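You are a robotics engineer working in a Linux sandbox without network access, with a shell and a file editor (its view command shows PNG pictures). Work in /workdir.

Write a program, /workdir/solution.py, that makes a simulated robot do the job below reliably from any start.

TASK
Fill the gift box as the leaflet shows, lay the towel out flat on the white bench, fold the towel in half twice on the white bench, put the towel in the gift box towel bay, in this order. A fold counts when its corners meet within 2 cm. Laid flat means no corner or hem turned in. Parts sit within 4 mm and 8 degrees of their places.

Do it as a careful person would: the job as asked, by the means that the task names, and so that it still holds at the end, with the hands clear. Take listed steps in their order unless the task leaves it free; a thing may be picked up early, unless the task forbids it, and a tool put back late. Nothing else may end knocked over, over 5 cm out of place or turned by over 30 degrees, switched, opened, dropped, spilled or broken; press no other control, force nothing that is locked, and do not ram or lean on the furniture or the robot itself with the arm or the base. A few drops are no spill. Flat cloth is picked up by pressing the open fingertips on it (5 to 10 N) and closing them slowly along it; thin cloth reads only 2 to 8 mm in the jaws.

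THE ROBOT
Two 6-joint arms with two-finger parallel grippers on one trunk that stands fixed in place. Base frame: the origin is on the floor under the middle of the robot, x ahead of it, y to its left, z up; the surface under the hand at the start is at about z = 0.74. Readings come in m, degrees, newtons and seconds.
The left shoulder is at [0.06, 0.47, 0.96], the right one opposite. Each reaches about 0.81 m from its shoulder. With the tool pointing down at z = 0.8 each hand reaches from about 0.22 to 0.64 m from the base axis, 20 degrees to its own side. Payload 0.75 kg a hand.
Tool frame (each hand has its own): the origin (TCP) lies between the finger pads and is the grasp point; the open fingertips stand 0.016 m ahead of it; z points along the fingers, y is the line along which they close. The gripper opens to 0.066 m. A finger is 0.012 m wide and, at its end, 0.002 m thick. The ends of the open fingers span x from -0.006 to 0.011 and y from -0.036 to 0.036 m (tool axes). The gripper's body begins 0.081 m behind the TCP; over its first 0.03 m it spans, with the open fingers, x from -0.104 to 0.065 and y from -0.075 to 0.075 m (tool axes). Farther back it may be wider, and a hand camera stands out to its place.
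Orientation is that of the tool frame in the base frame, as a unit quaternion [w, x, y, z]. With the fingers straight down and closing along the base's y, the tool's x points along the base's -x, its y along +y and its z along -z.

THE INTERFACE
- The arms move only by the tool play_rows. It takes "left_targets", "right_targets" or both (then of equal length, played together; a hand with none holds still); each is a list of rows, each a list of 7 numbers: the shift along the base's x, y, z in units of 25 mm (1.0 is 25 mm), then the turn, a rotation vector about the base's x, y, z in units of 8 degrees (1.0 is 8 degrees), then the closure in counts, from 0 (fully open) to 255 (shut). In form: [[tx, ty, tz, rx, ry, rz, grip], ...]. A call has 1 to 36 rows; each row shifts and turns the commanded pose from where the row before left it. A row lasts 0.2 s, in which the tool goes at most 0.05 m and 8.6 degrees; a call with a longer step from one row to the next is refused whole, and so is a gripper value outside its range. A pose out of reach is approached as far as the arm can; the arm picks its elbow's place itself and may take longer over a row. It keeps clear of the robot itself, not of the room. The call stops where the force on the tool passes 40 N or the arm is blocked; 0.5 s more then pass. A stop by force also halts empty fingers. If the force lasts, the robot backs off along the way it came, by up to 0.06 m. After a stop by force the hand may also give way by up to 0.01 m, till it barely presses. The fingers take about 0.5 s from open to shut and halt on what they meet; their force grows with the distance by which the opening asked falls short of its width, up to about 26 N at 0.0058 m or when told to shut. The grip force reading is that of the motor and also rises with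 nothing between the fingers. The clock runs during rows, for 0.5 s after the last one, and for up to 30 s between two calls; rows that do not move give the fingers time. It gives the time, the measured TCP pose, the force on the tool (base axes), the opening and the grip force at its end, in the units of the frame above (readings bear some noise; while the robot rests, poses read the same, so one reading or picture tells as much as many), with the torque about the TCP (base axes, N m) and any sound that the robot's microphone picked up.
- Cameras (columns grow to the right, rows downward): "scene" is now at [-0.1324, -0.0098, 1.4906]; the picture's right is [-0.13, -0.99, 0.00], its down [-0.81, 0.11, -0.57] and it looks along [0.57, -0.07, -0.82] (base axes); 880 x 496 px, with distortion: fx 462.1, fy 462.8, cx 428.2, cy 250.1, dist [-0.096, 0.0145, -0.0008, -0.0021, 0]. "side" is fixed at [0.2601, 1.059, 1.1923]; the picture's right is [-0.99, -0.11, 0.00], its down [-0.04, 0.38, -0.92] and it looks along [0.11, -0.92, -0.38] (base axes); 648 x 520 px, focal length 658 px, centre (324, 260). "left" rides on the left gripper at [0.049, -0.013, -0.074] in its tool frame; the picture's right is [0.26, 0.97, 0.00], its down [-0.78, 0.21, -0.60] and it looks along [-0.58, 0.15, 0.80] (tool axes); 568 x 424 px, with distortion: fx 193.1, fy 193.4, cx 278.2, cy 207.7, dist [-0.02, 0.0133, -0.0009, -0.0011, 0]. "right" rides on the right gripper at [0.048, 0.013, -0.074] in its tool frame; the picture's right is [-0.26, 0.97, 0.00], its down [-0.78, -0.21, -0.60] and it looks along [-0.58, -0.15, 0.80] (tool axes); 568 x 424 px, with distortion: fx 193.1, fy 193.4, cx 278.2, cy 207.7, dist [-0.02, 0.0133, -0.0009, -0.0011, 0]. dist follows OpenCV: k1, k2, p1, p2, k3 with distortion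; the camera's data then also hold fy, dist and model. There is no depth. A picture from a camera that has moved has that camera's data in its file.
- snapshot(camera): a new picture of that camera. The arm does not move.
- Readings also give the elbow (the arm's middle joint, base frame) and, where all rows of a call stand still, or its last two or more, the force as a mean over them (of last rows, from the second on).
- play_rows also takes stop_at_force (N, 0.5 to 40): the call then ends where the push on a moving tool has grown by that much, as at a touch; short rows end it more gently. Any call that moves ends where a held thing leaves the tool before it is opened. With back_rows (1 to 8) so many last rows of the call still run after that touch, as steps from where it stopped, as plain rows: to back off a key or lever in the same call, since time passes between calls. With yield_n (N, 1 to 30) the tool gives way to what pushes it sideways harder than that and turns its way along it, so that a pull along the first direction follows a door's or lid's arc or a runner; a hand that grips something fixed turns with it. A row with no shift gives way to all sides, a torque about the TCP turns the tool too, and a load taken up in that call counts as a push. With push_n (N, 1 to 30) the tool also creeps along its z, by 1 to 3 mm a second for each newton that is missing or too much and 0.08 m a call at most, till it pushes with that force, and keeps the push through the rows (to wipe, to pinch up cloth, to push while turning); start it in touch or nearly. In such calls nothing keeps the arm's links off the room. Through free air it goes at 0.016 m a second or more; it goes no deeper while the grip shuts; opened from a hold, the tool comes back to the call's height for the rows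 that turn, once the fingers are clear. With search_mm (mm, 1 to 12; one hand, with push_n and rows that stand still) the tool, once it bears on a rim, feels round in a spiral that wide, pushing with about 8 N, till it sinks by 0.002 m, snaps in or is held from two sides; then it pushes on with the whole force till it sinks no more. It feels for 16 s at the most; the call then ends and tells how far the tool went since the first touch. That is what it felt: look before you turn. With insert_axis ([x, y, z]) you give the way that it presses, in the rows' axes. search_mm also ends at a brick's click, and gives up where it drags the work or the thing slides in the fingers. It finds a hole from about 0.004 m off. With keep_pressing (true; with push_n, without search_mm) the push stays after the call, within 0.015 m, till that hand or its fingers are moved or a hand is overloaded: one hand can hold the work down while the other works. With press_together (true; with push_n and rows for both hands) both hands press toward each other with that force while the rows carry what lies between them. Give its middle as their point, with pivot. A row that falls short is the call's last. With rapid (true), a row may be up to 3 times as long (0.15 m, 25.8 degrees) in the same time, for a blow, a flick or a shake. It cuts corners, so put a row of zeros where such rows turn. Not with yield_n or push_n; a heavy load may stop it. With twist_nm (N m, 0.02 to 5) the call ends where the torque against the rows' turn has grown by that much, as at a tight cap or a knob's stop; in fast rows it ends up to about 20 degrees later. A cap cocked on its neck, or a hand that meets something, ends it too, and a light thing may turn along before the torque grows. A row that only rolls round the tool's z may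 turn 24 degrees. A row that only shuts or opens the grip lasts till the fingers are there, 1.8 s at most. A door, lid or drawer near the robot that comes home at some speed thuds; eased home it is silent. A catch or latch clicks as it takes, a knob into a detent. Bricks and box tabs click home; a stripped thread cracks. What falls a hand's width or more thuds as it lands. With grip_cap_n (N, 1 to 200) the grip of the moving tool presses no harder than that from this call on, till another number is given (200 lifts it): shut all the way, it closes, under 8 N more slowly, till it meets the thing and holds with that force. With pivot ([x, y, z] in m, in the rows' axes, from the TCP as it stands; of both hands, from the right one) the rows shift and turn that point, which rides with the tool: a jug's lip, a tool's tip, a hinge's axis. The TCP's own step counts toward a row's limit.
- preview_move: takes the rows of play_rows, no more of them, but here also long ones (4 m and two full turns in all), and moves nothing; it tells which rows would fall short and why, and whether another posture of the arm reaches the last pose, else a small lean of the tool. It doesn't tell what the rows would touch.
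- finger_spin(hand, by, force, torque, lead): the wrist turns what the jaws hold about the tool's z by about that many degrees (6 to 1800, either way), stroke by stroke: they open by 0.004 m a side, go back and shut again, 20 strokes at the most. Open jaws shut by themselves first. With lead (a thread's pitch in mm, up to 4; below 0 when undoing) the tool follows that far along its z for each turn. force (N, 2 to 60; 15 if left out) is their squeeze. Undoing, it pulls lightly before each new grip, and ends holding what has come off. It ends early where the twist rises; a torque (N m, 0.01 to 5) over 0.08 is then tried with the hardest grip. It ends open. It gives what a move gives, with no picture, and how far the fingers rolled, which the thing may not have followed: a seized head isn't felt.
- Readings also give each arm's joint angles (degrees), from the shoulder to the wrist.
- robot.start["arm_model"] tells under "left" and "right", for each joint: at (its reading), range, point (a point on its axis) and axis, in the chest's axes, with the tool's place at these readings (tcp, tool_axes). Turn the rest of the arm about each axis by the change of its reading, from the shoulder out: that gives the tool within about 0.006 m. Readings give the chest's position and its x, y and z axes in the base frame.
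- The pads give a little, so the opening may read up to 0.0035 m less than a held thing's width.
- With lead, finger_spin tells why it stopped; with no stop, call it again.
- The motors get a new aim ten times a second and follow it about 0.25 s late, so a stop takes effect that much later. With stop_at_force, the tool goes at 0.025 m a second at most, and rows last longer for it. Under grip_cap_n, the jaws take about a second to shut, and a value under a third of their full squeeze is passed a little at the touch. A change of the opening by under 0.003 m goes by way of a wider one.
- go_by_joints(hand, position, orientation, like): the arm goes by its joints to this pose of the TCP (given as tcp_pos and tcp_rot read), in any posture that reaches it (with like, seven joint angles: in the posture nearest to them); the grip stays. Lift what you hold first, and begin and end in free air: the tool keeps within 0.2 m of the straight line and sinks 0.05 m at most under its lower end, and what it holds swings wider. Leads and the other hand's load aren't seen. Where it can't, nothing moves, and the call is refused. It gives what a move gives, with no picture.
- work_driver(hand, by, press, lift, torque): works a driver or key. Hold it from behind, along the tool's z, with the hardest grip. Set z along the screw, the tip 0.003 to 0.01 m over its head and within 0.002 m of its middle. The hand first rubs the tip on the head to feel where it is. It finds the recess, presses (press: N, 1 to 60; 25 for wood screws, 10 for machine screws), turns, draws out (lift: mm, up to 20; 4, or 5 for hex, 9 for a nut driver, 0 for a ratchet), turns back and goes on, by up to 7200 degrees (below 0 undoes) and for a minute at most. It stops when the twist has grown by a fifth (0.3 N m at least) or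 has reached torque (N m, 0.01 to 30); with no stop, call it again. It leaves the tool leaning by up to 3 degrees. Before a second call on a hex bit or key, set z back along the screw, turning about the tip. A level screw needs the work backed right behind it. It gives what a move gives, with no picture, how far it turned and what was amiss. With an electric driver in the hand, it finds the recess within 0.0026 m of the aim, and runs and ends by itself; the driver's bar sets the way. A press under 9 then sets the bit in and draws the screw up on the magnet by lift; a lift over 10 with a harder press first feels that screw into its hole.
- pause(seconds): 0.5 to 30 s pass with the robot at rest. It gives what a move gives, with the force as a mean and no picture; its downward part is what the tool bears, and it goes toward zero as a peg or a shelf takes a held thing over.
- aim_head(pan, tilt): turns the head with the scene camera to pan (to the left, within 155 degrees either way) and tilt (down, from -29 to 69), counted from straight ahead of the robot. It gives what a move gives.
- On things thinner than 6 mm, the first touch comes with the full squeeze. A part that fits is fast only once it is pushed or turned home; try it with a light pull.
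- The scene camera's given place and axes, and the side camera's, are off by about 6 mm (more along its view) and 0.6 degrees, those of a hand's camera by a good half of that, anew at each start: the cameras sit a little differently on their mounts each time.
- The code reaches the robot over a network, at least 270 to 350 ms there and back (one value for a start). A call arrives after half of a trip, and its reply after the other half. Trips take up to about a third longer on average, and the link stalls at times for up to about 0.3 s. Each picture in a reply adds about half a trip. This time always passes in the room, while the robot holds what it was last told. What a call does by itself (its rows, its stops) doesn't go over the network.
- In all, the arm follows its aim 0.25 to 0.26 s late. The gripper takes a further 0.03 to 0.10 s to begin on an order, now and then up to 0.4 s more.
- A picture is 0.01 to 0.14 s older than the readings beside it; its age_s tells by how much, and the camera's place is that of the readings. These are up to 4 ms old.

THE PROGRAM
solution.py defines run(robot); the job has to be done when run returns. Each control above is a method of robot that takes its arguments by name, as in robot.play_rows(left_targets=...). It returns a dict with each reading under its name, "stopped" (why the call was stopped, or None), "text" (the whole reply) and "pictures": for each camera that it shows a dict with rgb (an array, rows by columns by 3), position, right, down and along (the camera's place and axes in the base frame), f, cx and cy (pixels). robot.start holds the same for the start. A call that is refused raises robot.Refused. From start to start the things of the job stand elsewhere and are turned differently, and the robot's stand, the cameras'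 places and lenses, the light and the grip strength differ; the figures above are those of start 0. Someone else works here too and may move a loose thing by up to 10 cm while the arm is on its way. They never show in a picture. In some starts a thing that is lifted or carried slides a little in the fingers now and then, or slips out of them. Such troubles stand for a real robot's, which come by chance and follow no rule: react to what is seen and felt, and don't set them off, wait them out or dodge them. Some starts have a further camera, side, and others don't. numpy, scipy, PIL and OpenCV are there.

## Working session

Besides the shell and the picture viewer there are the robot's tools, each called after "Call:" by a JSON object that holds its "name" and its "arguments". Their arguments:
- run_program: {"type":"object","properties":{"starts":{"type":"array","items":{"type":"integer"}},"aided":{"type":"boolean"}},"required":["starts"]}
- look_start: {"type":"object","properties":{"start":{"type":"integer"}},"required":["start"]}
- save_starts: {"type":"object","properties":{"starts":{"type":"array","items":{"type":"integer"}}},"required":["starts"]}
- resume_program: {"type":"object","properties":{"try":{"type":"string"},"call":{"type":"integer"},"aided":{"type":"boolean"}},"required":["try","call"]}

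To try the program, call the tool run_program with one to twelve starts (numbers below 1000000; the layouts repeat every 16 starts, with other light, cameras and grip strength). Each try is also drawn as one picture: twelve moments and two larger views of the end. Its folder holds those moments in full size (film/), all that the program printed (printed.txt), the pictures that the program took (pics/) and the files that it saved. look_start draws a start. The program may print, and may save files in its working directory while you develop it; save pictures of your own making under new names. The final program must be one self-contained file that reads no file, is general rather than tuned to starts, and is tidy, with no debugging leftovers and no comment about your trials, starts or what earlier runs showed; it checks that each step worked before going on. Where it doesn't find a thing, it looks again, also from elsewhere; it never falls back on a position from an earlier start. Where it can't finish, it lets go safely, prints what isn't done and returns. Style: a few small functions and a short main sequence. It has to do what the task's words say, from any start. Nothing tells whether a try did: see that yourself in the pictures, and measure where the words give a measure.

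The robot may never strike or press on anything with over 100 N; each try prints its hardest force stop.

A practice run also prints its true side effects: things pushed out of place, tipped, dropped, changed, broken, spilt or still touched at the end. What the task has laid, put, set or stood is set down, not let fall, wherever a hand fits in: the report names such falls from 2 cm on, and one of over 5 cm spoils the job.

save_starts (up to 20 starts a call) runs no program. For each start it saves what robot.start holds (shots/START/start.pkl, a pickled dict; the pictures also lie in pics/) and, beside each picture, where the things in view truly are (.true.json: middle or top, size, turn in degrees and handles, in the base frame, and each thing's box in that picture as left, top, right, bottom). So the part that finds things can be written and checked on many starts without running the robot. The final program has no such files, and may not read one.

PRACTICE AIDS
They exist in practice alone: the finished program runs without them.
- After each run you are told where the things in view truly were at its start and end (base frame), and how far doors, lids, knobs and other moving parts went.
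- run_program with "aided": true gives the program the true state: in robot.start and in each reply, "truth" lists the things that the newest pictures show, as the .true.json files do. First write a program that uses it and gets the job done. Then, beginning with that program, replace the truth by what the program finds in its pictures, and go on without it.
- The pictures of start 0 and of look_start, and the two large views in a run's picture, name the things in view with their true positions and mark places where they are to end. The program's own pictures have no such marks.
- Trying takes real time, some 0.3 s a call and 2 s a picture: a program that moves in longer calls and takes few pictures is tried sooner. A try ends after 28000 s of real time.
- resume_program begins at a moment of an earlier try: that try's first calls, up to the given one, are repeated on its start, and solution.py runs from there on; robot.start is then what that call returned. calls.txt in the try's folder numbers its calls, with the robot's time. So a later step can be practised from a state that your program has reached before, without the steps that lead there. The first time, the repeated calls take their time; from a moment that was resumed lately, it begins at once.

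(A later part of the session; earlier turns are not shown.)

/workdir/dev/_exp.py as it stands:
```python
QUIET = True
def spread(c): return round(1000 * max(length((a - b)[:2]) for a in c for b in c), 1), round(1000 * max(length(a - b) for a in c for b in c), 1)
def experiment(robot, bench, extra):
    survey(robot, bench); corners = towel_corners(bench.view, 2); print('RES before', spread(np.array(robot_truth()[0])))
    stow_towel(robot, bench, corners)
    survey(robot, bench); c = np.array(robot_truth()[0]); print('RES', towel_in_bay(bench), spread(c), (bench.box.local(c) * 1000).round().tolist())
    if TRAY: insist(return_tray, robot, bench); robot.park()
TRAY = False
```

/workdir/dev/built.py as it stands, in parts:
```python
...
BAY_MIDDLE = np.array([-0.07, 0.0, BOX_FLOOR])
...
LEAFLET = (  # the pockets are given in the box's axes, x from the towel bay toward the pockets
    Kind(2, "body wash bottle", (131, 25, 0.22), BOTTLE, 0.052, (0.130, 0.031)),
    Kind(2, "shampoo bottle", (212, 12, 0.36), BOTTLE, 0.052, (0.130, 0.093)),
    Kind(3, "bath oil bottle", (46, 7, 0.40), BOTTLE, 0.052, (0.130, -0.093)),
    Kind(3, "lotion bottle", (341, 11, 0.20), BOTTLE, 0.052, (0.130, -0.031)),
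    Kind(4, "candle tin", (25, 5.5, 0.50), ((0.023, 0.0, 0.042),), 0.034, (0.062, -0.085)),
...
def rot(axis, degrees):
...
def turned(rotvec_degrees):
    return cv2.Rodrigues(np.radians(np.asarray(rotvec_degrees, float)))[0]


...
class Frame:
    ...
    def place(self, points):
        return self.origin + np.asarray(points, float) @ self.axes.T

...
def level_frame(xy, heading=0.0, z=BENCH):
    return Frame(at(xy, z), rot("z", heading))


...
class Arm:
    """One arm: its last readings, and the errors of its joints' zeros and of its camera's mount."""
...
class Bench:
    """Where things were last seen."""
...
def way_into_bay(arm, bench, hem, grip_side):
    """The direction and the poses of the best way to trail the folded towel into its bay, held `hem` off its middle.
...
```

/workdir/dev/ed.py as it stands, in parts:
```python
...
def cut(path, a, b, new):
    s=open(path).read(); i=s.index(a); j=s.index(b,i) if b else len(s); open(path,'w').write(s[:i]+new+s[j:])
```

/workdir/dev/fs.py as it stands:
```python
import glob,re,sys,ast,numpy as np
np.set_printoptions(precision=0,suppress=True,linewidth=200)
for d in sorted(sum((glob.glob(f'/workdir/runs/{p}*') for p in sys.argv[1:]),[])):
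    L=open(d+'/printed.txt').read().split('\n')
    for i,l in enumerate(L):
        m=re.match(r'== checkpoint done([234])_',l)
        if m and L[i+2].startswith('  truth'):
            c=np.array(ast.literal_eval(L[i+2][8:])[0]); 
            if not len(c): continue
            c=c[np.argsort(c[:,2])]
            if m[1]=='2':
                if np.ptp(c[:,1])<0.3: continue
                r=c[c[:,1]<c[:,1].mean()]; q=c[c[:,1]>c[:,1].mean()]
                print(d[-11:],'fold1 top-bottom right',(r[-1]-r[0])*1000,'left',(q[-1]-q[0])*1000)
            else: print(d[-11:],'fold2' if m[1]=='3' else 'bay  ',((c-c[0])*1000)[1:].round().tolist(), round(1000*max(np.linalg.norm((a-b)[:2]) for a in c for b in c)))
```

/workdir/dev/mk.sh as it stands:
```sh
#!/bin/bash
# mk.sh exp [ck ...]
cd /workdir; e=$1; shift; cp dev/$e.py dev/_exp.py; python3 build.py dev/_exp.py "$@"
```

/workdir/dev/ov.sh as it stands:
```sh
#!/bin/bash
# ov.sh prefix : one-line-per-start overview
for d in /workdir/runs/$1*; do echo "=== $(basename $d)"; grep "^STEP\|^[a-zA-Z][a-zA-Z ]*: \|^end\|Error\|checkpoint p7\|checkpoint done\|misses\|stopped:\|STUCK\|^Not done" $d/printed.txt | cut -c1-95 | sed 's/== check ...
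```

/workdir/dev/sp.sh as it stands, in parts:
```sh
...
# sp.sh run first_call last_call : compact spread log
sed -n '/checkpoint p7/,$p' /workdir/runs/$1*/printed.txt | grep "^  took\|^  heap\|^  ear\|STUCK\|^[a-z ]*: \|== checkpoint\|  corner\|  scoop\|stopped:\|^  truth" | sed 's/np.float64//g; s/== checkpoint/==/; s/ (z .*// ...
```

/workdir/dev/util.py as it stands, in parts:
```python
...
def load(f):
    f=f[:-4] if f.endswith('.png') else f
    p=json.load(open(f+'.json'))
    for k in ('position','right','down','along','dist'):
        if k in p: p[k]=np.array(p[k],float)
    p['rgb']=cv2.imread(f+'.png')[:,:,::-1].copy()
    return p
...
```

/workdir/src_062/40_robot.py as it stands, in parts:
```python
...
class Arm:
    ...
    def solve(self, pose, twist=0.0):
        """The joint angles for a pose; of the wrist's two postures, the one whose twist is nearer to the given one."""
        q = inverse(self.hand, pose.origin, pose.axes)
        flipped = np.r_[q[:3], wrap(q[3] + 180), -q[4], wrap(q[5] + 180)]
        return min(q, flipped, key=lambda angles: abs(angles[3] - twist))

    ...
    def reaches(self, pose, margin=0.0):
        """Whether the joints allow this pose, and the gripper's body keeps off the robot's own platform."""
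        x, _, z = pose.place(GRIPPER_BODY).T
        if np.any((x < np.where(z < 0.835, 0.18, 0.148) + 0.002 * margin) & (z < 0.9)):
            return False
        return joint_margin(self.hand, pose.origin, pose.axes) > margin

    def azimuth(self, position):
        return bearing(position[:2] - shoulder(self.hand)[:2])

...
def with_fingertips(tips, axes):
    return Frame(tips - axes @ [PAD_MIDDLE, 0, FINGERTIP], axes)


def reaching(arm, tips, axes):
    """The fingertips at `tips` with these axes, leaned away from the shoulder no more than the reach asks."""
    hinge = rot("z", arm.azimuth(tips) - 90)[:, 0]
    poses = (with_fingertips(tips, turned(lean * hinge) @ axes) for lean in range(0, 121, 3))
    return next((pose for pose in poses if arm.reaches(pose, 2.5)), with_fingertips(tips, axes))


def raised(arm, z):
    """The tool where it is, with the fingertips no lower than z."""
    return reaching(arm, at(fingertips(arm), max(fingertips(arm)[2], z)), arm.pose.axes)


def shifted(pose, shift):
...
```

View /workdir/v/a.png

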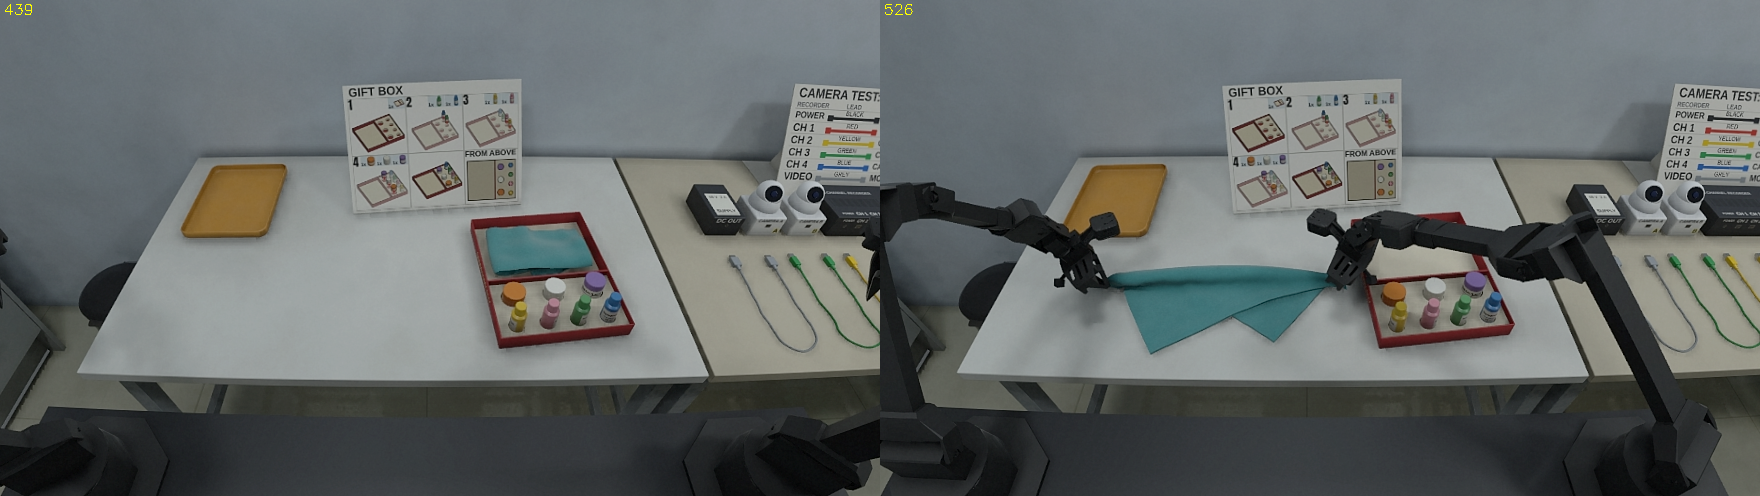

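```bash
cd /workdir; PYTHONPATH=dev python3 - <<'E'
from ed import *
cut('src/40_robot.py','def reaching(','def raised','''def reaching(arm, tips, axes):
    """The fingertips at `tips` with these axes, leaned away from the shoulder no more than the reach asks.

    A straight elbow is avoided, as the force readings run wild with it."""
    hinge = rot("z", arm.azimuth(tips) - 90)[:, 0]
    poses = (with_fingertips(tips, turned(lean * hinge) @ axes) for lean in range(0, 121, 3))
    poses = (pose for pose in poses if arm.reaches(pose, 2.5))
    first = next(poses, with_fingertips(tips, axes))
    return next((pose for pose in itertools.chain([first], itertools.islice(poses, 5)) if arm.solve(pose)[2] > 30), first)


''')
E
cat src/45_bench.py | sed -n 1,191p; cat dev/layouts.py | head -20
```

```text
# ---------------------------------------------------------------- what is on the bench

FINGER_EDGES = (  # of the right hand's open fingers as its camera sees them, in mm: from, to, outward
    ((-1.8, 33, 16), (-5.8, 33, -25), (-1, -1, 0)), ((7.5, 35, 16), (13.4, 47, -12), (1, 1, 0)),
    ((-2, 33, 16.4), (7.5, 33, 16.4), (0, -1, 1)), ((-0.9, -33, 16), (-9.3, -33, -25), (-1, 1, 0)),
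    ((7.8, -35, 16), (13.5, -47, -12), (1, -1, 0)), ((-2, -33, 15.2), (7.5, -33, 15.2), (0, 1, 1)))
HEAD = {"pan": 0, "tilt": 46}


class Bench:
    """Where things were last seen."""

    def __init__(self):
        self.view = self.box = self.tray = self.tray_home = self.front = self.hold = None
        self.area = self.towel = np.zeros(Plan.SHAPE, bool)
        self.parts, self.packed, self.tried, self.lost = {}, set(), set(), np.array([0.4, 0.0])
        self.laid_anew = False

    def pocket(self, kind):
        return Frame(self.box.place(at(kind.pocket, BOX_FLOOR)), self.box.axes)

    def standing(self):
        return {**self.parts, **{kind: self.pocket(kind) for kind in self.packed}}

    def tray_area(self):
        return Plan.area(block_hull(self.tray, TRAY_HALF, 0)) if self.tray else np.zeros(Plan.SHAPE, bool)

    def hulls(self, without=None):
        return [part_hull(kind, frame, 0.002) for kind, frame in self.standing().items() if kind != without]

    def heights(self, without=None, towel=True):
        """The height above the bench of whatever stands at each place of the plan."""
        heights = np.maximum(TRAY_HEIGHT * self.tray_area(), 0.085 * towel * self.towel).astype(np.float32)
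        x, y, _ = np.moveaxis(self.box.local(np.dstack([Plan.grid(), np.full(Plan.SHAPE, BENCH)])), -1, 0)
        depth = np.minimum(BOX_HALF[0] - np.abs(x), BOX_HALF[1] - np.abs(y))
        wall = (depth < 0.005) | (np.abs(x - np.mean(DIVIDER)) < 0.003)
        box = np.where(wall, BOX_HEIGHT, np.where(x > DIVIDER[1], INSERT_TOP, BOX_FLOOR))
        heights = np.where(depth > -0.001, box, heights).astype(np.float32)
        for kind, frame in self.standing().items():
            for hull in np.split(part_hull(kind, frame), len(kind.sections)) * (kind != without):
                heights = np.maximum(heights, Plan.area(hull) * np.float32(hull[:, 2].max() - BENCH))
        return heights


class Obstacles:
    """A height map, widened by several margins."""
    MARGINS = (1, 3, 5, 8)

    def __init__(self, heights):
        self.maps = [BENCH + cv2.dilate(heights, disc(margin)) for margin in self.MARGINS]

    def tops(self, points, grade):
        column, row = np.clip(Plan.cells(points).round().astype(int), 0, np.array(Plan.SHAPE[::-1]) - 1).T
        return self.maps[grade][row, column]

    def room(self, points, headroom=0.002):
        """By how many of the margins these points keep clear: 0 if they don't."""
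        return sum(bool(np.all(points[:, 2] - self.tops(points, grade) > headroom)) for grade in range(len(self.maps)))

    def way_over(self, arm, goal, points):
        """Poses in small steps from here to over the goal, at which these points of the tool pass just clear of all."""
        start = arm.pose
        count = max(length((goal.origin - start.origin)[:2]) / 0.01, length(turn_between(start.axes, goal.axes)) / 4)
        poses = [at_height(arm.between(start, goal, share), 0.0) for share in np.linspace(0, 1, int(count) + 2)]
        lifts = np.array([(self.tops(placed, -1) - placed[:, 2]).max() for placed in (pose.place(points) for pose in poses)])
        slopes = 0.01 * np.abs(np.subtract.outer(range(len(poses)), range(len(poses))))
        return [at_height(pose, z + 0.02) for pose, z in zip(poses, (lifts - slopes).max(1))]


def towel_area(view, bench, height):
    """The part of the plan that the towel covers, if its outline lies at this height."""
    teal = (Plan.of(view, view.likeness(TOWEL_COLOUR), BENCH + height) > 0.5) & grown(bench.area, 30)
    parts = blobs(closed(opened(teal, 1), 2), 600)
    return parts[0] if parts else np.zeros(Plan.SHAPE, bool)


def survey(robot, bench):
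    """Looks over the bench for the box, the tray, the towel and the parts; returns the view."""
    robot.park()
    view = bench.view = robot.look("scene")
    found = find_box(view, view.covered_by(*(part_hull(kind, bench.pocket(kind), 0.003) for kind in bench.packed)))
    if found is None:
        raise Trouble("the gift box is not to be seen")
    bench.box = level_frame(found[0].origin, found[0].heading)
    bench.area = bench_mask(view)
    bench.front = Plan.grid()[bench.area & (np.abs(Plan.grid()[..., 1]) < 0.1)][:, 0].min()
    bench.tray, bench.towel = find_tray(view) or bench.tray, towel_area(view, bench, 0.02)
    allowed = bench.area & (Plan.grid()[..., 0] < bench.front + 0.56) & ~Plan.area(block_hull(bench.box, BOX_HALF, 0))
    bench.parts = {}
    for kind in sorted(set(LEAFLET) - bench.packed, key=lambda kind: (kind.colour is None, kind.name)):
        hidden = view.covered_by(*bench.hulls()) if kind.colour is None else False
        frame, score = find_standing(view, kind, allowed & ~grown(bench.tray_area(), 4) if kind is CANDLE else allowed, hidden)
        if score > (0.5 if kind.colour else 0.68):
            bench.parts[kind] = frame
    return view


def finger_shift(arm, view):
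    """How far the hand's camera sits from where it is given, judged by the open fingers; None if unclear."""
    pose, pieces = arm.pose, []
    for line in np.array(FINGER_EDGES, float) * [0.001, -0.001 * SIDE[arm.hand], 0.001]:
        for share in np.linspace(0.2, 0.85, 12 if length(line[1] - line[0]) > 0.02 else 4):
            pieces.append((line[0] + share * (line[1] - line[0]), unit(line[1] - line[0]), unit(line[2])))
    outline, image = tuple(np.array(column) for column in zip(*pieces)), np.sqrt(np.clip(view.colours.max(2), 0, 0.5))
    frame, share, _ = fit_frame(view, image, pose, lambda eye: outline, (0.003,) * 3 + (1e-4,) * 3, (14, 10, 6, 3, 2),
                                np.zeros(image.shape), 0.04)
    return arm.mount[:3] - pose.local(frame.origin) if share > 0.7 else None


def viewing_poses(arm, bench):
    """Poses in varied postures from which the hand's camera sees the box and, from the left, the parts."""
    middle = bench.box.origin
    if arm.hand == "right":
        ways = [(middle[:2] + shift, turn, lean, z) for shift, turn, lean, z in (
            ((-0.08, -0.05), -35, 5, 0.93), ((-0.02, 0.05), 55, 10, 0.9), ((-0.06, 0.12), -70, -5, 0.9))]
        ways.append(((0.36, -0.04), -95, 20, 0.9))
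    else:
        ways = [((0.52, 0.1), -65, 20, 0.9), ((0.33, -0.05), 0, 10, 0.9), ((0.32, 0.16), 0, 10, 0.97)]
    poses = [Frame(at(xy, z), tool(arm.azimuth(np.array(xy)) + turn, lean)) for xy, turn, lean, z in ways]
    return [pose for pose in poses if arm.reaches(pose)]


def adjust(robot, sightings, things, fingers):
    """Finds the errors of joints and cameras, and the things' places, that best explain all the sightings."""
    spread = np.concatenate([[0.005] * 3 + [0.5] * 3] + [[1.5] * 6 + [0.003] * 3 + [0.3] * 3] * 2 + [[0.02, 0.02, 3]] * len(things))
    first = dict(things)

    def misses(x):
        robot.head_error, robot.left.offsets, robot.left.mount, robot.right.offsets, robot.right.mount = (
            (x * spread)[:30].reshape(5, 6))
        for name, (dx, dy, turn) in zip(first, (x * spread)[30:].reshape(-1, 3)):
            things[name] = level_frame(first[name].origin[:2] + (dx, dy), first[name].heading + turn * (name == "box"))
        terms = [x] + [(arm.mount[:3] - shift) / 0.0008 for arm, shift in fingers.items()]
        for view, seen in sightings:
            robot.aligned(view)
            for name, (points, pixels, normals) in seen.items():
                miss = ((view.project(things[name].place(points)) - pixels) * normals).sum(1)
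                terms.append(np.arcsinh(miss / 0.5) * min(1.0, math.sqrt(80 / len(miss))))
        return np.concatenate(terms)

    return float(np.median(np.abs(misses(least_squares(misses, np.zeros(len(spread)), max_nfev=25).x))))


def calibrate(robot, bench):
    """Brings both arms and the three cameras into agreement by looking at the box and the parts from each."""
    views, fingers = [survey(robot, bench)], {}
    for arm in (robot.right, robot.left):
        shifts = []
        for pose in viewing_poses(arm, bench):
            robot.travel(arm, pose, BENCH + 0.16, settle=1, gap=FULL_GAP)
            views.append(robot.look(arm.hand))
            shifts += [shift for shift in [finger_shift(arm, views[-1])] if shift is not None]
        if shifts:
            fingers[arm] = np.median(shifts, axis=0)
            arm.mount = np.r_[fingers[arm], 0, 0, 0]
        robot.park(arm)
    things = {"box": bench.box, **bench.parts}
    survey(robot, bench)
    if length(bench.box.origin - things["box"].origin) > 0.004 or abs(wrap(bench.box.heading - things["box"].heading)) > 1.5:
        raise Trouble("the gift box was moved while it was looked at")
    things = {name: frame for name, frame in things.items()
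              if name == "box" or name in bench.parts and length(bench.parts[name].origin - frame.origin) < 0.004}
    for rough in (True, False):
        sightings = [(view, things_in(robot.aligned(view), things, rough)) for view in views]
        miss = adjust(robot, sightings, things, fingers)
    telling = [view.camera for view, seen in sightings if "box" in seen or len(seen) > 1]
    if miss > 0.8 or min(map(telling.count, SIDE)) < 2:
        raise Trouble("the cameras' views do not agree")
    bench.box = things.pop("box")
    survey(robot, bench)


def things_in(view, things, rough):
    """The edges of the box and of the coloured parts in this view; they are sought more widely while `rough`."""
    hulls = {name: part_hull(name, frame, 0.008 if rough else 0.003) for name, frame in things.items() if name != "box"}
    hidden, seen = view.covered_by(*hulls.values()), {}
    _, share, edges = fit_box(view, things["box"], (0.01, 0.01, 0.01, 2, 2, 2), (14, 14, 10, 7, 4, 3, 2)[0 if rough else 3:], hidden)
    if share > 0.6 and len(edges[0]) > 60:
        seen["box"] = edges
    for kind in hulls:
        away = length(things[kind].origin - view.eye)
        if kind.colour and (away < 0.36 or view.camera == "scene"):
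            nearer = [hull for other, hull in hulls.items() if length(things[other].origin - view.eye) < away and not rough]
            hidden = view.robot_mask | view.covered_by(*nearer)
            guess, score = search_part(view, kind, things[kind], *((0.04, 0.0025) if rough else (0.006, 0.0015)), hidden)
            _, share, edges = fit_part(view, kind, guess, (0.002,) * 3 + (2 if rough else 0.5,) * 3, hidden)
            if score > 0.55 and share > 0.55 and len(edges[0]) > 25:
                seen[kind] = edges
    return seen


import json,numpy as np,glob
for i in range(16):
    T={}
    for f in glob.glob(f'/workdir/shots/{i}/pics/*.true.json')+glob.glob(f'/workdir/runs/003_start{i}/pics/*.true.json'):
        T.update({t['name']:t for t in json.load(open(f))['things']})
    b=T['gift box']; a=np.radians(b['yaw']); R=np.array([[np.cos(a),-np.sin(a)],[np.sin(a),np.cos(a)]])
    cs=np.array(b['centre'][:2])+np.array([[1,1],[1,-1],[-1,-1],[-1,1]])*[.165,.133]@R.T
    cs=cs[np.argsort(-cs[:,1])[:2]]
    w=T.get('white bench',{}); top=w.get('top') or w.get('centre')
    bay=np.array(b['centre'][:2])+R@[-.07,0]; tr=T.get('towel tray',{})
    print(i,'front',round(top[0]-0.345,3),'left',round(top[1]+0.595,3),'box',cs.round(2).tolist(),'yaw',b['yaw'],'bay',bay.round(2),'tray',tr.get('centre',[0,0])[:2],tr.get('yaw'))
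```

```bash
cd /workdir/dev; cat > t36.py <<'E'
from lib import *
import time,built
arm=Arm.__new__(Arm); arm.hand='right'; arm.offsets=np.zeros(6)
for i in range(16):
    T={}
    for f in glob.glob(f'/workdir/shots/{i}/pics/*.true.json')+glob.glob(f'/workdir/runs/003_start{i}/pics/*.true.json'):
        T.update({t['name']:t for t in json.load(open(f))['things']})
    b=T['gift box']; bench=Bench(); bench.box=level_frame(b['centre'],b['yaw']); bench.packed=set(LEAFLET)
    t=time.time(); print(i,b['yaw'],bench.box.place(BAY_MIDDLE)[:2],end=' ')
    try:
        way,poses=way_into_bay(arm,bench,0.025,-90); print('      q',arm.solve(poses[0]).round(),arm.solve(poses[-1]).round(),round(time.time()-t,1))
    except Trouble as e: print(e)
E
python3 t36.py 2>&1 | sed 's/np.float64//g' | cut -c1-215
```

```text
0 -173.0 [ 0.519 -0.36 ]   ways [((0.14), [0.1, -1.0], [-0.09, 0.7, -0.71], [-0.06, 0.45, -0.89]), ((0.35), [0.1, -1.0], [-0.09, 0.7, -0.71], [-0.07, 0.58, -0.81])]
      q [ 6. 23. 70. 45. 88. -2.] [ -6.  39.  93.  31.  59. -32.] 0.2
1 -90.0 [ 0.439 -0.302]   ways [((0.25), [1.0, 0.0], [-0.71, -0.0, -0.71], [-0.45, -0.0, -0.89]), ((0.44), [1.0, 0.0], [-0.71, -0.0, -0.71], [-0.59, -0.0, -0.81])]
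      q [ 20.  13.  79.  18. 115. -69.] [ 15.  55.  61.   7.  91. -76.] 0.1
2 -99.0 [ 0.448 -0.322]   ways [((0.24), [1.0, -0.2], [-0.7, 0.11, -0.71], [-0.45, 0.07, -0.89]), ((0.43), [1.0, -0.2], [-0.7, 0.11, -0.71], [-0.58, 0.09, -0.81])]
      q [ 17.  15.  78.  22. 116. -62.] [ 11.  53.  63.   9.  89. -72.] 0.1
3 -174.0 [ 0.596 -0.354]   ways [((0.12), [0.1, -1.0], [-0.07, 0.7, -0.71], [-0.05, 0.45, -0.89]), ((0.32), [0.1, -1.0], [-0.07, 0.7, -0.71], [-0.06, 0.58, -0.81])]
      q [ 6. 46. 31. 46. 99. 10.] [ -4.  51.  69.  29.  68. -23.] 0.2
4 -20.0 [ 0.487 -0.236]   ways [((0.08), [-0.3, -0.9], [0.24, 0.66, -0.71], [0.16, 0.43, -0.89]), ((0.33), [-0.3, -0.9], [0.24, 0.66, -0.71], [0.2, 0.55, -0.81])]
      q [24. 18. 78. 38. 56. 30.] [ 16.  28. 117.  50.  29.  -8.] 0.2
5 21.0 [ 0.426 -0.325]   ways [((0.17), [0.4, -0.9], [-0.25, 0.66, -0.71], [-0.16, 0.42, -0.89]), ((0.38), [0.4, -0.9], [-0.25, 0.66, -0.71], [-0.21, 0.55, -0.81])]
      q [ 13.   9.  91.  45.  89. -12.] [ -1.  31. 109.  31.  55. -43.] 0.2
6 106.0 [ 0.523 -0.385]   ways [((0.82), [1.0, 0.3], [-0.64, -0.19, -0.74], [-0.24, -0.11, -0.96]), ((0.82), [1.0, 0.3], [-0.64, -0.19, -0.74], [-0.24, -0.1, -0.97])]
      q [ 12.  19.  67.  -4. 115. -94.] [ 10.  62.  43.  -4.  90. -94.] 0.2
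7 -89.0 [ 0.416 -0.188]   ways [((0.23), [1.0, 0.0], [-0.71, -0.01, -0.71], [-0.45, -0.01, -0.89]), ((0.28), [1.0, 0.0], [-0.71, -0.01, -0.71], [-0.51, 0.04, -0.86])]
      q [ 34.  22.  67.  28. 117. -54.] [ 27.  60.  50.  12.  95. -65.] 0.1
8 -18.0 [ 0.404 -0.383]   ways [((0.16), [-0.3, -1.0], [0.22, 0.67, -0.71], [0.14, 0.43, -0.89]), ((0.37), [0.3, 1.0], [-0.22, -0.67, -0.71], [-0.14, -0.43, -0.89])]
      q [  5.  -4. 107.  46.  65.   8.] [-10.  18. 136.  54.  34. -40.] 0.2
9 -119.0 [ 0.501 -0.209]   ways [((0.27), [0.9, -0.5], [-0.62, 0.34, -0.71], [-0.35, 0.24, -0.9]), ((0.35), [0.9, -0.5], [-0.62, 0.34, -0.71], [-0.39, 0.34, -0.85])]
      q [ 25.  39.  43.  42. 117. -25.] [ 17.  61.  46.  19.  89. -48.] 0.2
10 175.0 [ 0.519 -0.412]   ways [((0.14), [-0.1, -1.0], [0.06, 0.7, -0.71], [0.04, 0.45, -0.89]), ((0.35), [-0.1, -1.0], [0.06, 0.7, -0.71], [0.05, 0.59, -0.81])]
      q [ 0. 20. 75. 45. 83.  0.] [-12.  35. 100.  34.  53. -30.] 0.2
11 176.0 [ 0.539 -0.525]   ways [((0.15), [-0.1, -1.0], [0.05, 0.71, -0.71], [0.03, 0.45, -0.89]), ((0.35), [-0.1, -1.0], [0.05, 0.71, -0.71], [0.04, 0.59, -0.81])]
      q [-13.  27.  63.  45.  96.  -7.] [-25.  44.  83.  28.  66. -35.] 0.2
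12 123.0 [ 0.508 -0.495]   ways [((0.41), [-0.8, -0.5], [0.49, 0.32, -0.81], [0.38, 0.25, -0.89]), ((0.42), [-0.8, -0.5], [0.59, 0.39, -0.71], [0.26, 0.17, -0.95])]
      q [-6. 13. 81. 25. 60. 43.] [-16.  22. 127.  61.  23. -14.] 0.1
13 -161.0 [ 0.557 -0.362]   ways [((0.15), [0.3, -0.9], [-0.23, 0.67, -0.71], [-0.15, 0.43, -0.89]), ((0.35), [0.3, -0.9], [-0.23, 0.67, -0.71], [-0.19, 0.56, -0.81])]
      q [  6.  35.  49.  45. 103.  -5.] [ -5.  50.  70.  26.  73. -34.] 0.2
14 -18.0 [ 0.464 -0.264]   ways [((0.11), [-0.3, -1.0], [0.22, 0.67, -0.71], [0.14, 0.43, -0.89]), ((0.35), [-0.3, -1.0], [0.22, 0.67, -0.71], [0.18, 0.56, -0.81])]
      q [21. 12. 86. 41. 57. 24.] [ 11.  25. 122.  53.  30. -17.] 0.1
15 -174.0 [ 0.604 -0.243]   ways [((0.09), [0.1, -1.0], [-0.07, 0.7, -0.71], [-0.05, 0.45, -0.89]), ((0.3), [0.1, -1.0], [-0.07, 0.7, -0.71], [-0.06, 0.58, -0.81])]
      q [16. 44. 36. 48. 81.  6.] [  8.  53.  64.  30.  65. -12.] 0.2
```

```bash
cd /workdir; rm -rf src_069; cp -r src src_069; dev/mk.sh e_all; python3 -m py_compile solution.py
```

```text
(no output)
```

Call:
{"name": "run_program", "arguments": {"starts": [33,34,42,44,35,38], "aided": true}}

```text
start 33: the program ran to its end; ended at 1194 s after 573 calls; force stops 0; side effects: gift tray was pushed out of place; gift towel is still touched; picture: runs/070_start33/film.png
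truly, at the start (base frame, m): gift box middle [0.439, -0.372, 0.758], turned -90.0 degrees; shampoo bottle middle [0.595, -0.143, 0.781], turned -50.0 degrees; body wash bottle middle [0.373, 0.066, 0.781], turned -98.0 degrees; lotion bottle middle [0.504, -0.09, 0.781], turned -44.0 degrees; bath oil bottle middle [0.464, 0.046, 0.781], turned 156.0 degrees; bath salt jar middle [0.423, -0.047, 0.766], turned 45.0 degrees; hand cream jar middle [0.316, -0.051, 0.763], turned -136.0 degrees; candle tin middle [0.438, 0.121, 0.761], turned 162.0 degrees; towel middle [0.47, 0.262, 0.765], its own corners [[0.365, 0.278, 0.743], [0.453, 0.3, 0.747], [0.618, 0.201, 0.743], [0.413, 0.191, 0.743]], 32% lying open; white bench top [0.59, -0.08, 0.74], turned -90.0 degrees; gift box towel bay top [0.439, -0.302, 0.744], turned -90.0 degrees; towel tray middle [0.537, 0.355, 0.751], turned -102.0 degrees
truly, at the end (base frame, m): gift box middle [0.44, -0.373, 0.758], turned -90.0 degrees; shampoo bottle middle [0.532, -0.503, 0.785], turned -79.0 degrees; body wash bottle middle [0.47, -0.504, 0.785], turned -158.0 degrees; lotion bottle middle [0.41, -0.503, 0.785], turned -93.0 degrees; bath oil bottle middle [0.348, -0.502, 0.785], turned 56.0 degrees; bath salt jar middle [0.526, -0.436, 0.77], turned 55.0 degrees; hand cream jar middle [0.44, -0.436, 0.767], turned -126.0 degrees; candle tin middle [0.355, -0.436, 0.765], turned -116.0 degrees; towel middle [0.434, 0.189, 0.747], its own corners [[0.486, 0.412, 0.756], [0.387, 0.31, 0.743], [0.481, -0.068, 0.743], [0.377, 0.072, 0.743]], 56% lying open; white bench top [0.59, -0.08, 0.74], turned -90.0 degrees; gift box towel bay top [0.44, -0.303, 0.744], turned -90.0 degrees; towel tray middle [0.778, 0.392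, 0.751], turned -91.0 degrees; grey lead middle [0.384, -0.905, 0.743]; grey plug middle [0.522, -0.859, 0.746], turned -90.0 degrees

start 34: the program ran to its end; ended at 1186 s after 558 calls; force stops 0; side effects: none; picture: runs/070_start34/film.png
truly, at the start (base frame, m): gift box middle [0.437, -0.391, 0.758], turned -99.0 degrees; shampoo bottle middle [0.46, 0.12, 0.781], turned 76.0 degrees; body wash bottle middle [0.548, 0.013, 0.781], turned -71.0 degrees; lotion bottle middle [0.399, 0.131, 0.781], turned -75.0 degrees; bath oil bottle middle [0.292, 0.023, 0.781], turned -162.0 degrees; bath salt jar middle [0.417, 0.033, 0.766], turned -16.0 degrees; hand cream jar middle [0.475, -0.163, 0.763], turned 28.0 degrees; candle tin middle [0.277, -0.073, 0.761], turned -12.0 degrees; towel middle [0.41, 0.329, 0.773], its own corners [[0.281, 0.344, 0.744], [0.42, 0.4, 0.749], [0.536, 0.285, 0.747], [0.436, 0.396, 0.749]], 22% lying open; white bench top [0.54, -0.03, 0.74], turned -90.0 degrees; gift box towel bay top [0.448, -0.322, 0.744], turned -99.0 degrees
truly, at the end (base frame, m): gift box middle [0.435, -0.392, 0.758], turned -99.0 degrees; shampoo bottle middle [0.506, -0.537, 0.785], turned -13.0 degrees; body wash bottle middle [0.445, -0.526, 0.785], turned -80.0 degrees; lotion bottle middle [0.384, -0.517, 0.785], turned -94.0 degrees; bath oil bottle middle [0.323, -0.505, 0.785], turned 123.0 degrees; bath salt jar middle [0.508, -0.468, 0.77], turned -14.0 degrees; hand cream jar middle [0.426, -0.455, 0.767], turned 50.0 degrees; candle tin middle [0.342, -0.441, 0.765], turned -21.0 degrees; towel middle [0.442, -0.318, 0.755], its own corners [[0.551, -0.269, 0.753], [0.548, -0.268, 0.747], [0.541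, -0.268, 0.768], [0.558, -0.264, 0.758]], 27% lying open; white bench top [0.54, -0.03, 0.74], turned -90.0 degrees; gift box towel bay top [0.446, -0.323, 0.744], turned -99.0 degrees; grey lead middle [0.334, -0.855, 0.743]; grey plug middle [0.472, -0.809, 0.746], turned -90.0 degrees; grey plug middle [0.472, -0.901, 0.746], turned -90.0 degrees; towel tray middle [0.497, 0.372, 0.751], turned -112.0 degrees

start 42: the program ran to its end; ended at 1181 s after 568 calls; force stops 0; side effects: gift tray was pushed out of place; gift towel is still touched; picture: runs/070_start42/film.png
truly, at the start (base frame, m): gift box middle [0.449, -0.406, 0.758], turned 175.0 degrees; shampoo bottle middle [0.286, -0.063, 0.781], turned 10.0 degrees; body wash bottle middle [0.521, -0.01, 0.781], turned -41.0 degrees; lotion bottle middle [0.273, -0.156, 0.781], turned 34.0 degrees; bath oil bottle middle [0.387, 0.042, 0.781], turned -136.0 degrees; bath salt jar middle [0.504, -0.139, 0.766], turned -103.0 degrees; hand cream jar middle [0.598, -0.099, 0.763], turned -148.0 degrees; candle tin middle [0.6, 0.023, 0.761], turned 15.0 degrees; towel middle [0.406, 0.232, 0.772], its own corners [[0.308, 0.242, 0.747], [0.397, 0.288, 0.747], [0.551, 0.183, 0.767], [0.42, 0.294, 0.761]], 23% lying open; gift box towel bay top [0.518, -0.412, 0.744], turned 175.0 degrees; towel tray middle [0.421, 0.268, 0.751], turned -78.0 degrees; leaflet middle [0.742, -0.298, 0.873], turned -91.0 degrees
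truly, at the end (base frame, m): gift box middle [0.447, -0.405, 0.758], turned 175.0 degrees; shampoo bottle middle [0.31, -0.486, 0.785], turned -13.0 degrees; body wash bottle middle [0.316, -0.424, 0.785], turned -125.0 degrees; lotion bottle middle [0.321, -0.362, 0.785], turned 19.0 degrees; bath oil bottle middle [0.327, -0.3, 0.785], turned -159.0 degrees; bath salt jar middle [0.377, -0.485, 0.77], turned -147.0 degrees; hand cream jar middle [0.387, -0.399, 0.767], turned -43.0 degrees; candle tin middle [0.392, -0.315, 0.765], turned -20.0 degrees; towel middle [0.384, 0.14, 0.746], its own corners [[0.417, 0.358, 0.743], [0.427, 0.351, 0.758], [0.454, -0.077, 0.751], [0.45, -0.071, 0.745]], 50% lying open; white bench top [0.54, -0.13, 0.74], turned -90.0 degrees; gift box towel bay top [0.517, -0.412, 0.744], turned 175.0 degrees; towel tray middle [0.75, 0.351, 0.751], turned -91.0 degrees; grey lead middle [0.334, -0.955, 0.743]; grey plug middle [0.472, -0.909, 0.746], turned -90.0 degrees

start 44: the program ran to its end; ended at 2012 s after 829 calls; force stops 0; side effects: none; picture: runs/070_start44/film.png
truly, at the start (base frame, m): gift box middle [0.47, -0.436, 0.758], turned 123.0 degrees; shampoo bottle middle [0.298, 0.027, 0.781], turned 91.0 degrees; body wash bottle middle [0.565, 0.143, 0.781], turned -138.0 degrees; lotion bottle middle [0.617, -0.122, 0.781], turned -94.0 degrees; bath oil bottle middle [0.366, -0.066, 0.781], turned -78.0 degrees; bath salt jar middle [0.355, -0.139, 0.766], turned -62.0 degrees; hand cream jar middle [0.283, -0.178, 0.763], turned 3.0 degrees; candle tin middle [0.608, 0.074, 0.761], turned -44.0 degrees; towel middle [0.455, 0.28, 0.769], its own corners [[0.338, 0.299, 0.743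], [0.464, 0.344, 0.747], [0.582, 0.227, 0.747], [0.446, 0.361, 0.753]], 23% lying open; white bench top [0.59, -0.08, 0.74], turned -90.0 degrees; gift box towel bay top [0.508, -0.495, 0.744], turned 123.0 degrees; towel tray middle [0.528, 0.32, 0.751], turned -107.0 degrees
truly, at the end (base frame, m): gift box middle [0.467, -0.439, 0.758], turned 123.0 degrees; shampoo bottle middle [0.319, -0.381, 0.785], turned 49.0 degrees; body wash bottle middle [0.371, -0.348, 0.785], turned 165.0 degrees; lotion bottle middle [0.422, -0.313, 0.785], turned -102.0 degrees; bath oil bottle middle [0.474, -0.28, 0.785], turned -105.0 degrees; bath salt jar middle [0.361, -0.433, 0.77], turned -123.0 degrees; hand cream jar middle [0.433, -0.388, 0.767], turned -84.0 degrees; candle tin middle [0.506, -0.34, 0.765], turned -160.0 degrees; towel middle [0.455, 0.28, 0.769], its own corners [[0.338, 0.299, 0.743], [0.464, 0.344, 0.747], [0.583, 0.227, 0.747], [0.446, 0.361, 0.753]], 23% lying open; white bench top [0.59, -0.08, 0.74], turned -90.0 degrees; gift box towel bay top [0.505, -0.497, 0.744], turned 123.0 degrees; towel tray middle [0.528, 0.32, 0.751], turned -107.0 degrees; grey lead middle [0.384, -0.905, 0.743]; grey plug middle [0.522, -0.859, 0.746], turned -90.0 degrees

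start 35: the program ran to its end; ended at 1318 s after 682 calls; force stops 0; side effects: gift tray was pushed out of place; gift towel is still touched; picture: runs/070_start35/film.png
truly, at the start (base frame, m): gift box middle [0.526, -0.361, 0.758], turned -174.0 degrees; shampoo bottle middle [0.416, 0.223, 0.781], turned -71.0 degrees; body wash bottle middle [0.585, 0.01, 0.781], turned -83.0 degrees; lotion bottle middle [0.522, -0.015, 0.781], turned -150.0 degrees; bath oil bottle middle [0.322, -0.064, 0.781], turned 6.0 degrees; bath salt jar middle [0.324, -0.164, 0.766], turned 79.0 degrees; hand cream jar middle [0.659, 0.201, 0.763], turned 84.0 degrees; candle tin middle [0.41, 0.145, 0.761], turned -14.0 degrees; towel middle [0.456, 0.381, 0.772], its own corners [[0.357, 0.392, 0.747], [0.449, 0.438, 0.747], [0.592, 0.331, 0.743], [0.472, 0.443, 0.764]], 24% lying open; white bench top [0.59, 0.02, 0.74], turned -90.0 degrees; gift box towel bay top [0.595, -0.354, 0.744], turned -174.0 degrees; towel tray middle [0.439, 0.439, 0.751], turned -112.0 degrees
truly, at the end (base frame, m): gift box middle [0.525, -0.361, 0.758], turned -175.0 degrees; shampoo bottle middle [0.404, -0.467, 0.785], turned -166.0 degrees; body wash bottle middle [0.398, -0.403, 0.785], turned -157.0 degrees; lotion bottle middle [0.392, -0.341, 0.785], turned -134.0 degrees; bath oil bottle middle [0.386, -0.282, 0.785], turned -35.0 degrees; bath salt jar middle [0.471, -0.452, 0.77], turned 34.0 degrees; hand cream jar middle [0.463, -0.366, 0.767], turned 1.0 degrees; candle tin middle [0.456, -0.281, 0.765], turned -59.0 degrees; towel middle [0.402, 0.148, 0.744], its own corners [[0.29, -0.055, 0.743], [0.51, -0.074, 0.743], [0.535, 0.361, 0.75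], [0.306, 0.362, 0.76]], 96% lying open; white bench top [0.59, 0.02, 0.74], turned -90.0 degrees; gift box towel bay top [0.595, -0.355, 0.744], turned -175.0 degrees

start 38: the program ran to its end; ended at 678 s after 389 calls; force stops 0; side effects: none; picture: runs/070_start38/film.png
truly, at the start (base frame, m): gift box middle [0.504, -0.318, 0.758], turned 106.0 degrees; shampoo bottle middle [0.327, 0.215, 0.781], turned -94.0 degrees; body wash bottle middle [0.587, 0.164, 0.781], turned -130.0 degrees; lotion bottle middle [0.305, 0.132, 0.781], turned 115.0 degrees; bath oil bottle middle [0.594, -0.044, 0.781], turned -25.0 degrees; bath salt jar middle [0.458, -0.049, 0.766], turned 4.0 degrees; hand cream jar middle [0.386, 0.008, 0.763], turned 24.0 degrees; candle tin middle [0.443, 0.239, 0.761], turned 111.0 degrees; towel middle [0.457, 0.479, 0.772], its own corners [[0.359, 0.49, 0.747], [0.449, 0.538, 0.747], [0.586, 0.416, 0.747], [0.474, 0.535, 0.769]], 23% lying open; white bench top [0.59, 0.12, 0.74], turned -90.0 degrees; gift box towel bay top [0.522, -0.386, 0.744], turned 106.0 degrees; towel tray middle [0.479, 0.483, 0.751], turned -96.0 degrees
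truly, at the end (base frame, m): gift box middle [0.504, -0.318, 0.758], turned 106.0 degrees; shampoo bottle middle [0.379, -0.219, 0.785], turned -137.0 degrees; body wash bottle middle [0.439, -0.202, 0.785], turned 176.0 degrees; lotion bottle middle [0.497, -0.186, 0.785], turned 79.0 degrees; bath oil bottle middle [0.558, -0.167, 0.785], turned -28.0 degrees; bath salt jar middle [0.418, -0.098, 0.766], turned 12.0 degrees; hand cream jar middle [0.487, -0.257, 0.767], turned 49.0 degrees; candle tin middle [0.568, -0.236, 0.765], turned 92.0 degrees; towel middle [0.457, 0.479, 0.772], its own corners [[0.359, 0.49, 0.747], [0.449, 0.538, 0.747], [0.586, 0.416, 0.747], [0.474, 0.535, 0.769]], 23% lying open; white bench top [0.59, 0.12, 0.74], turned -90.0 degrees; gift box towel bay top [0.523, -0.385, 0.744], turned 106.0 degrees; grey lead middle [0.384, -0.705, 0.743]; towel tray middle [0.479, 0.483, 0.751], turned -96.0 degrees; grey plug middle [0.522, -0.659, 0.746], turned -90.0 degrees; grey plug middle [0.522, -0.751, 0.746], turned -90.0 degrees; green plug middle [0.525, -0.813, 0.746], turned -90.0 degrees
```

```bash
cd /workdir; bash dev/ov.sh 070; python3 dev/fs.py 070
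```

```text
=== 070_start33
p7 real=544|done0_279 real=550|spread| [call 307 stopped: 6 (left hand): the held thing left the tool; the commanded|spread towel: the towel's upper corner is not to be seen|done0_356 real=991|spread|spread towel: the towel's upper corner is not to be seen|done0_409 real=1377|spread|spread towel: the towel's upper corner is not to be seen|done0_462 real=1759|spread|spread towel: the towel's upper corner is not to be seen|done0_514 real=2389|spread|spread towel: the towel's upper corner is not to be seen|done0_566 real=2970|spread| if _tm.time() - s.t0 > CAP: raise TimeoutError('cap')|TimeoutError: cap|end t=1193.4 real=3027|
=== 070_start34
p7 real=527|done0_257 real=531|spread| STUCK|spread towel: the towel's upper corner is not to be seen|done0_332 real=1004|spread| STUCK|done1_406 real=1530|spread| STUCK| STUCK|done1_477 real=2119|fold_lengthwise|fold lengthwise: the towel lies out of the left arm's reach|done1_482 real=2141|fold_lengthwise| misses [-3, 8] | misses [0, 8] | misses [1, 5] |done2_516 real=2505|fold_across| misses [1] |done3_531 real=2704|stow|done4_548 real=2905|end t=1183.8 real=2937|
=== 070_start35
pack part: the lotion bottle does not go into its pocket| [call 364 stopped: 2 (right hand): the held thing left the tool; the commande|pack part: the move was stopped ( 2 (right hand): the held thing left the tool; t|While freeing the hands: the hand cream jar is not in the fingers|p7 real=855|done0_442 real=860|spread|spread towel: the towel slipped out of the fingers|done0_479 real=1141|spread|spread towel: the towel slipped out of the fingers|done0_495 real=1273|spread| STUCK|done1_553 real=1683|spread|done1_607 real=2193|spread|done1_676 real=2966|fold_lengthwise| if _tm.time() - s.t0 > CAP: raise TimeoutError('cap')|TimeoutError: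 cap|end t=1318.2 real=3012|
=== 070_start38
 [call 314 stopped: 8 (right hand): the held thing left the tool; the commande|pack part: the move was stopped ( 8 (right hand): the held thing left the tool; t|While freeing the hands: the bath salt jar is not in the fingers|pack part: the bath salt jar is not to be seen|pack part: the bath salt jar is not to be seen|pack part: the bath salt jar is not to be seen|pack part: the bath salt jar is not to be seen|end t=676.9 real=762|
=== 070_start42
p7 real=471|done0_239 real=475|spread|done1_324 real=1012|spread|done1_378 real=1359|fold_lengthwise| misses [-1, -1] |done2_399 real=1463|fold_across| misses [-2] |done3_414 real=1573|spread| STUCK|done1_472 real=1978|spread| STUCK|done1_528 real=2712|spread|done1_543 real=2882|fold_lengthwise| misses [0, 0] |done2_563 real=2986|fold_across| if _tm.time() - s.t0 > CAP: raise TimeoutError('cap')|TimeoutError: cap|end t=1180.6 real=3010|
=== 070_start44
pack part: the candle tin is not where it was seen|p7 real=588|done0_303 real=592|spread|spread towel: the towel could not be taken hold of|done0_325 real=664|spread|spread towel: the towel could not be taken hold of|done0_347 real=733|spread|spread towel: the towel could not be taken hold of|done0_369 real=795|spread|spread towel: the towel could not be taken hold of|done0_391 real=871|spread|spread towel: the towel could not be taken hold of|done0_413 real=972|spread|spread towel: the towel could not be taken hold of|done0_435 real=1060|spread|spread towel: the towel could not be taken hold of|done0_457 real=1140|spread|spread towel: the towel could not be taken hold of|done0_479 real=1219|spread|spread towel: the towel could not be taken hold of|done0_501 real=1302|spread|spread towel: the towel could not be taken hold of|done0_523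 real=1383|spread|spread towel: the towel could not be taken hold of|done0_545 real=1465|spread|spread towel: the towel could not be taken hold of|done0_567 real=1552|spread|spread towel: the towel could not be taken hold of|done0_589 real=1633|spread|spread towel: the towel could not be taken hold of|done0_611 real=1714|spread|spread towel: the towel could not be taken hold of|done0_633 real=1800|spread|spread towel: the towel could not be taken hold of|done0_655 real=1895|spread|spread towel: the towel could not be taken hold of|done0_677 real=1999|spread|spread towel: the towel could not be taken hold of|done0_699 real=2093|spread|spread towel: the towel could not be taken hold of|done0_721 real=2202|spread|spread towel: the towel could not be taken hold of|done0_743 real=2323|spread|spread towel: the towel could not be taken hold of|done0_765 real=2441|spread|spread towel: the towel could not be taken hold of|done0_787 real=2539|spread|spread towel: the towel could not be taken hold of|done0_809 real=2634|spread|spread towel: the towel could not be taken hold of|end t=2011.5 real=2724|
070_start34 fold1 top-bottom right [ 0. -3. 16.] left [13. -4.  7.]
070_start34 fold2 [[3.0, -2.0, 6.0], [11.0, -10.0, 11.0], [-3.0, 6.0, 20.0]] 21
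070_start34 bay   [[3.0, -1.0, 6.0], [10.0, 4.0, 11.0], [-7.0, 0.0, 21.0]] 17
070_start42 fold1 top-bottom right [ 4. -2. 11.] left [1. 1. 6.]
070_start42 fold2 [[4.0, -2.0, 7.0], [9.0, 2.0, 12.0], [-22.0, 174.0, 16.0]] 178
070_start42 fold1 top-bottom right [ 4. -6.  6.] left [ 6. -9. 12.]
```

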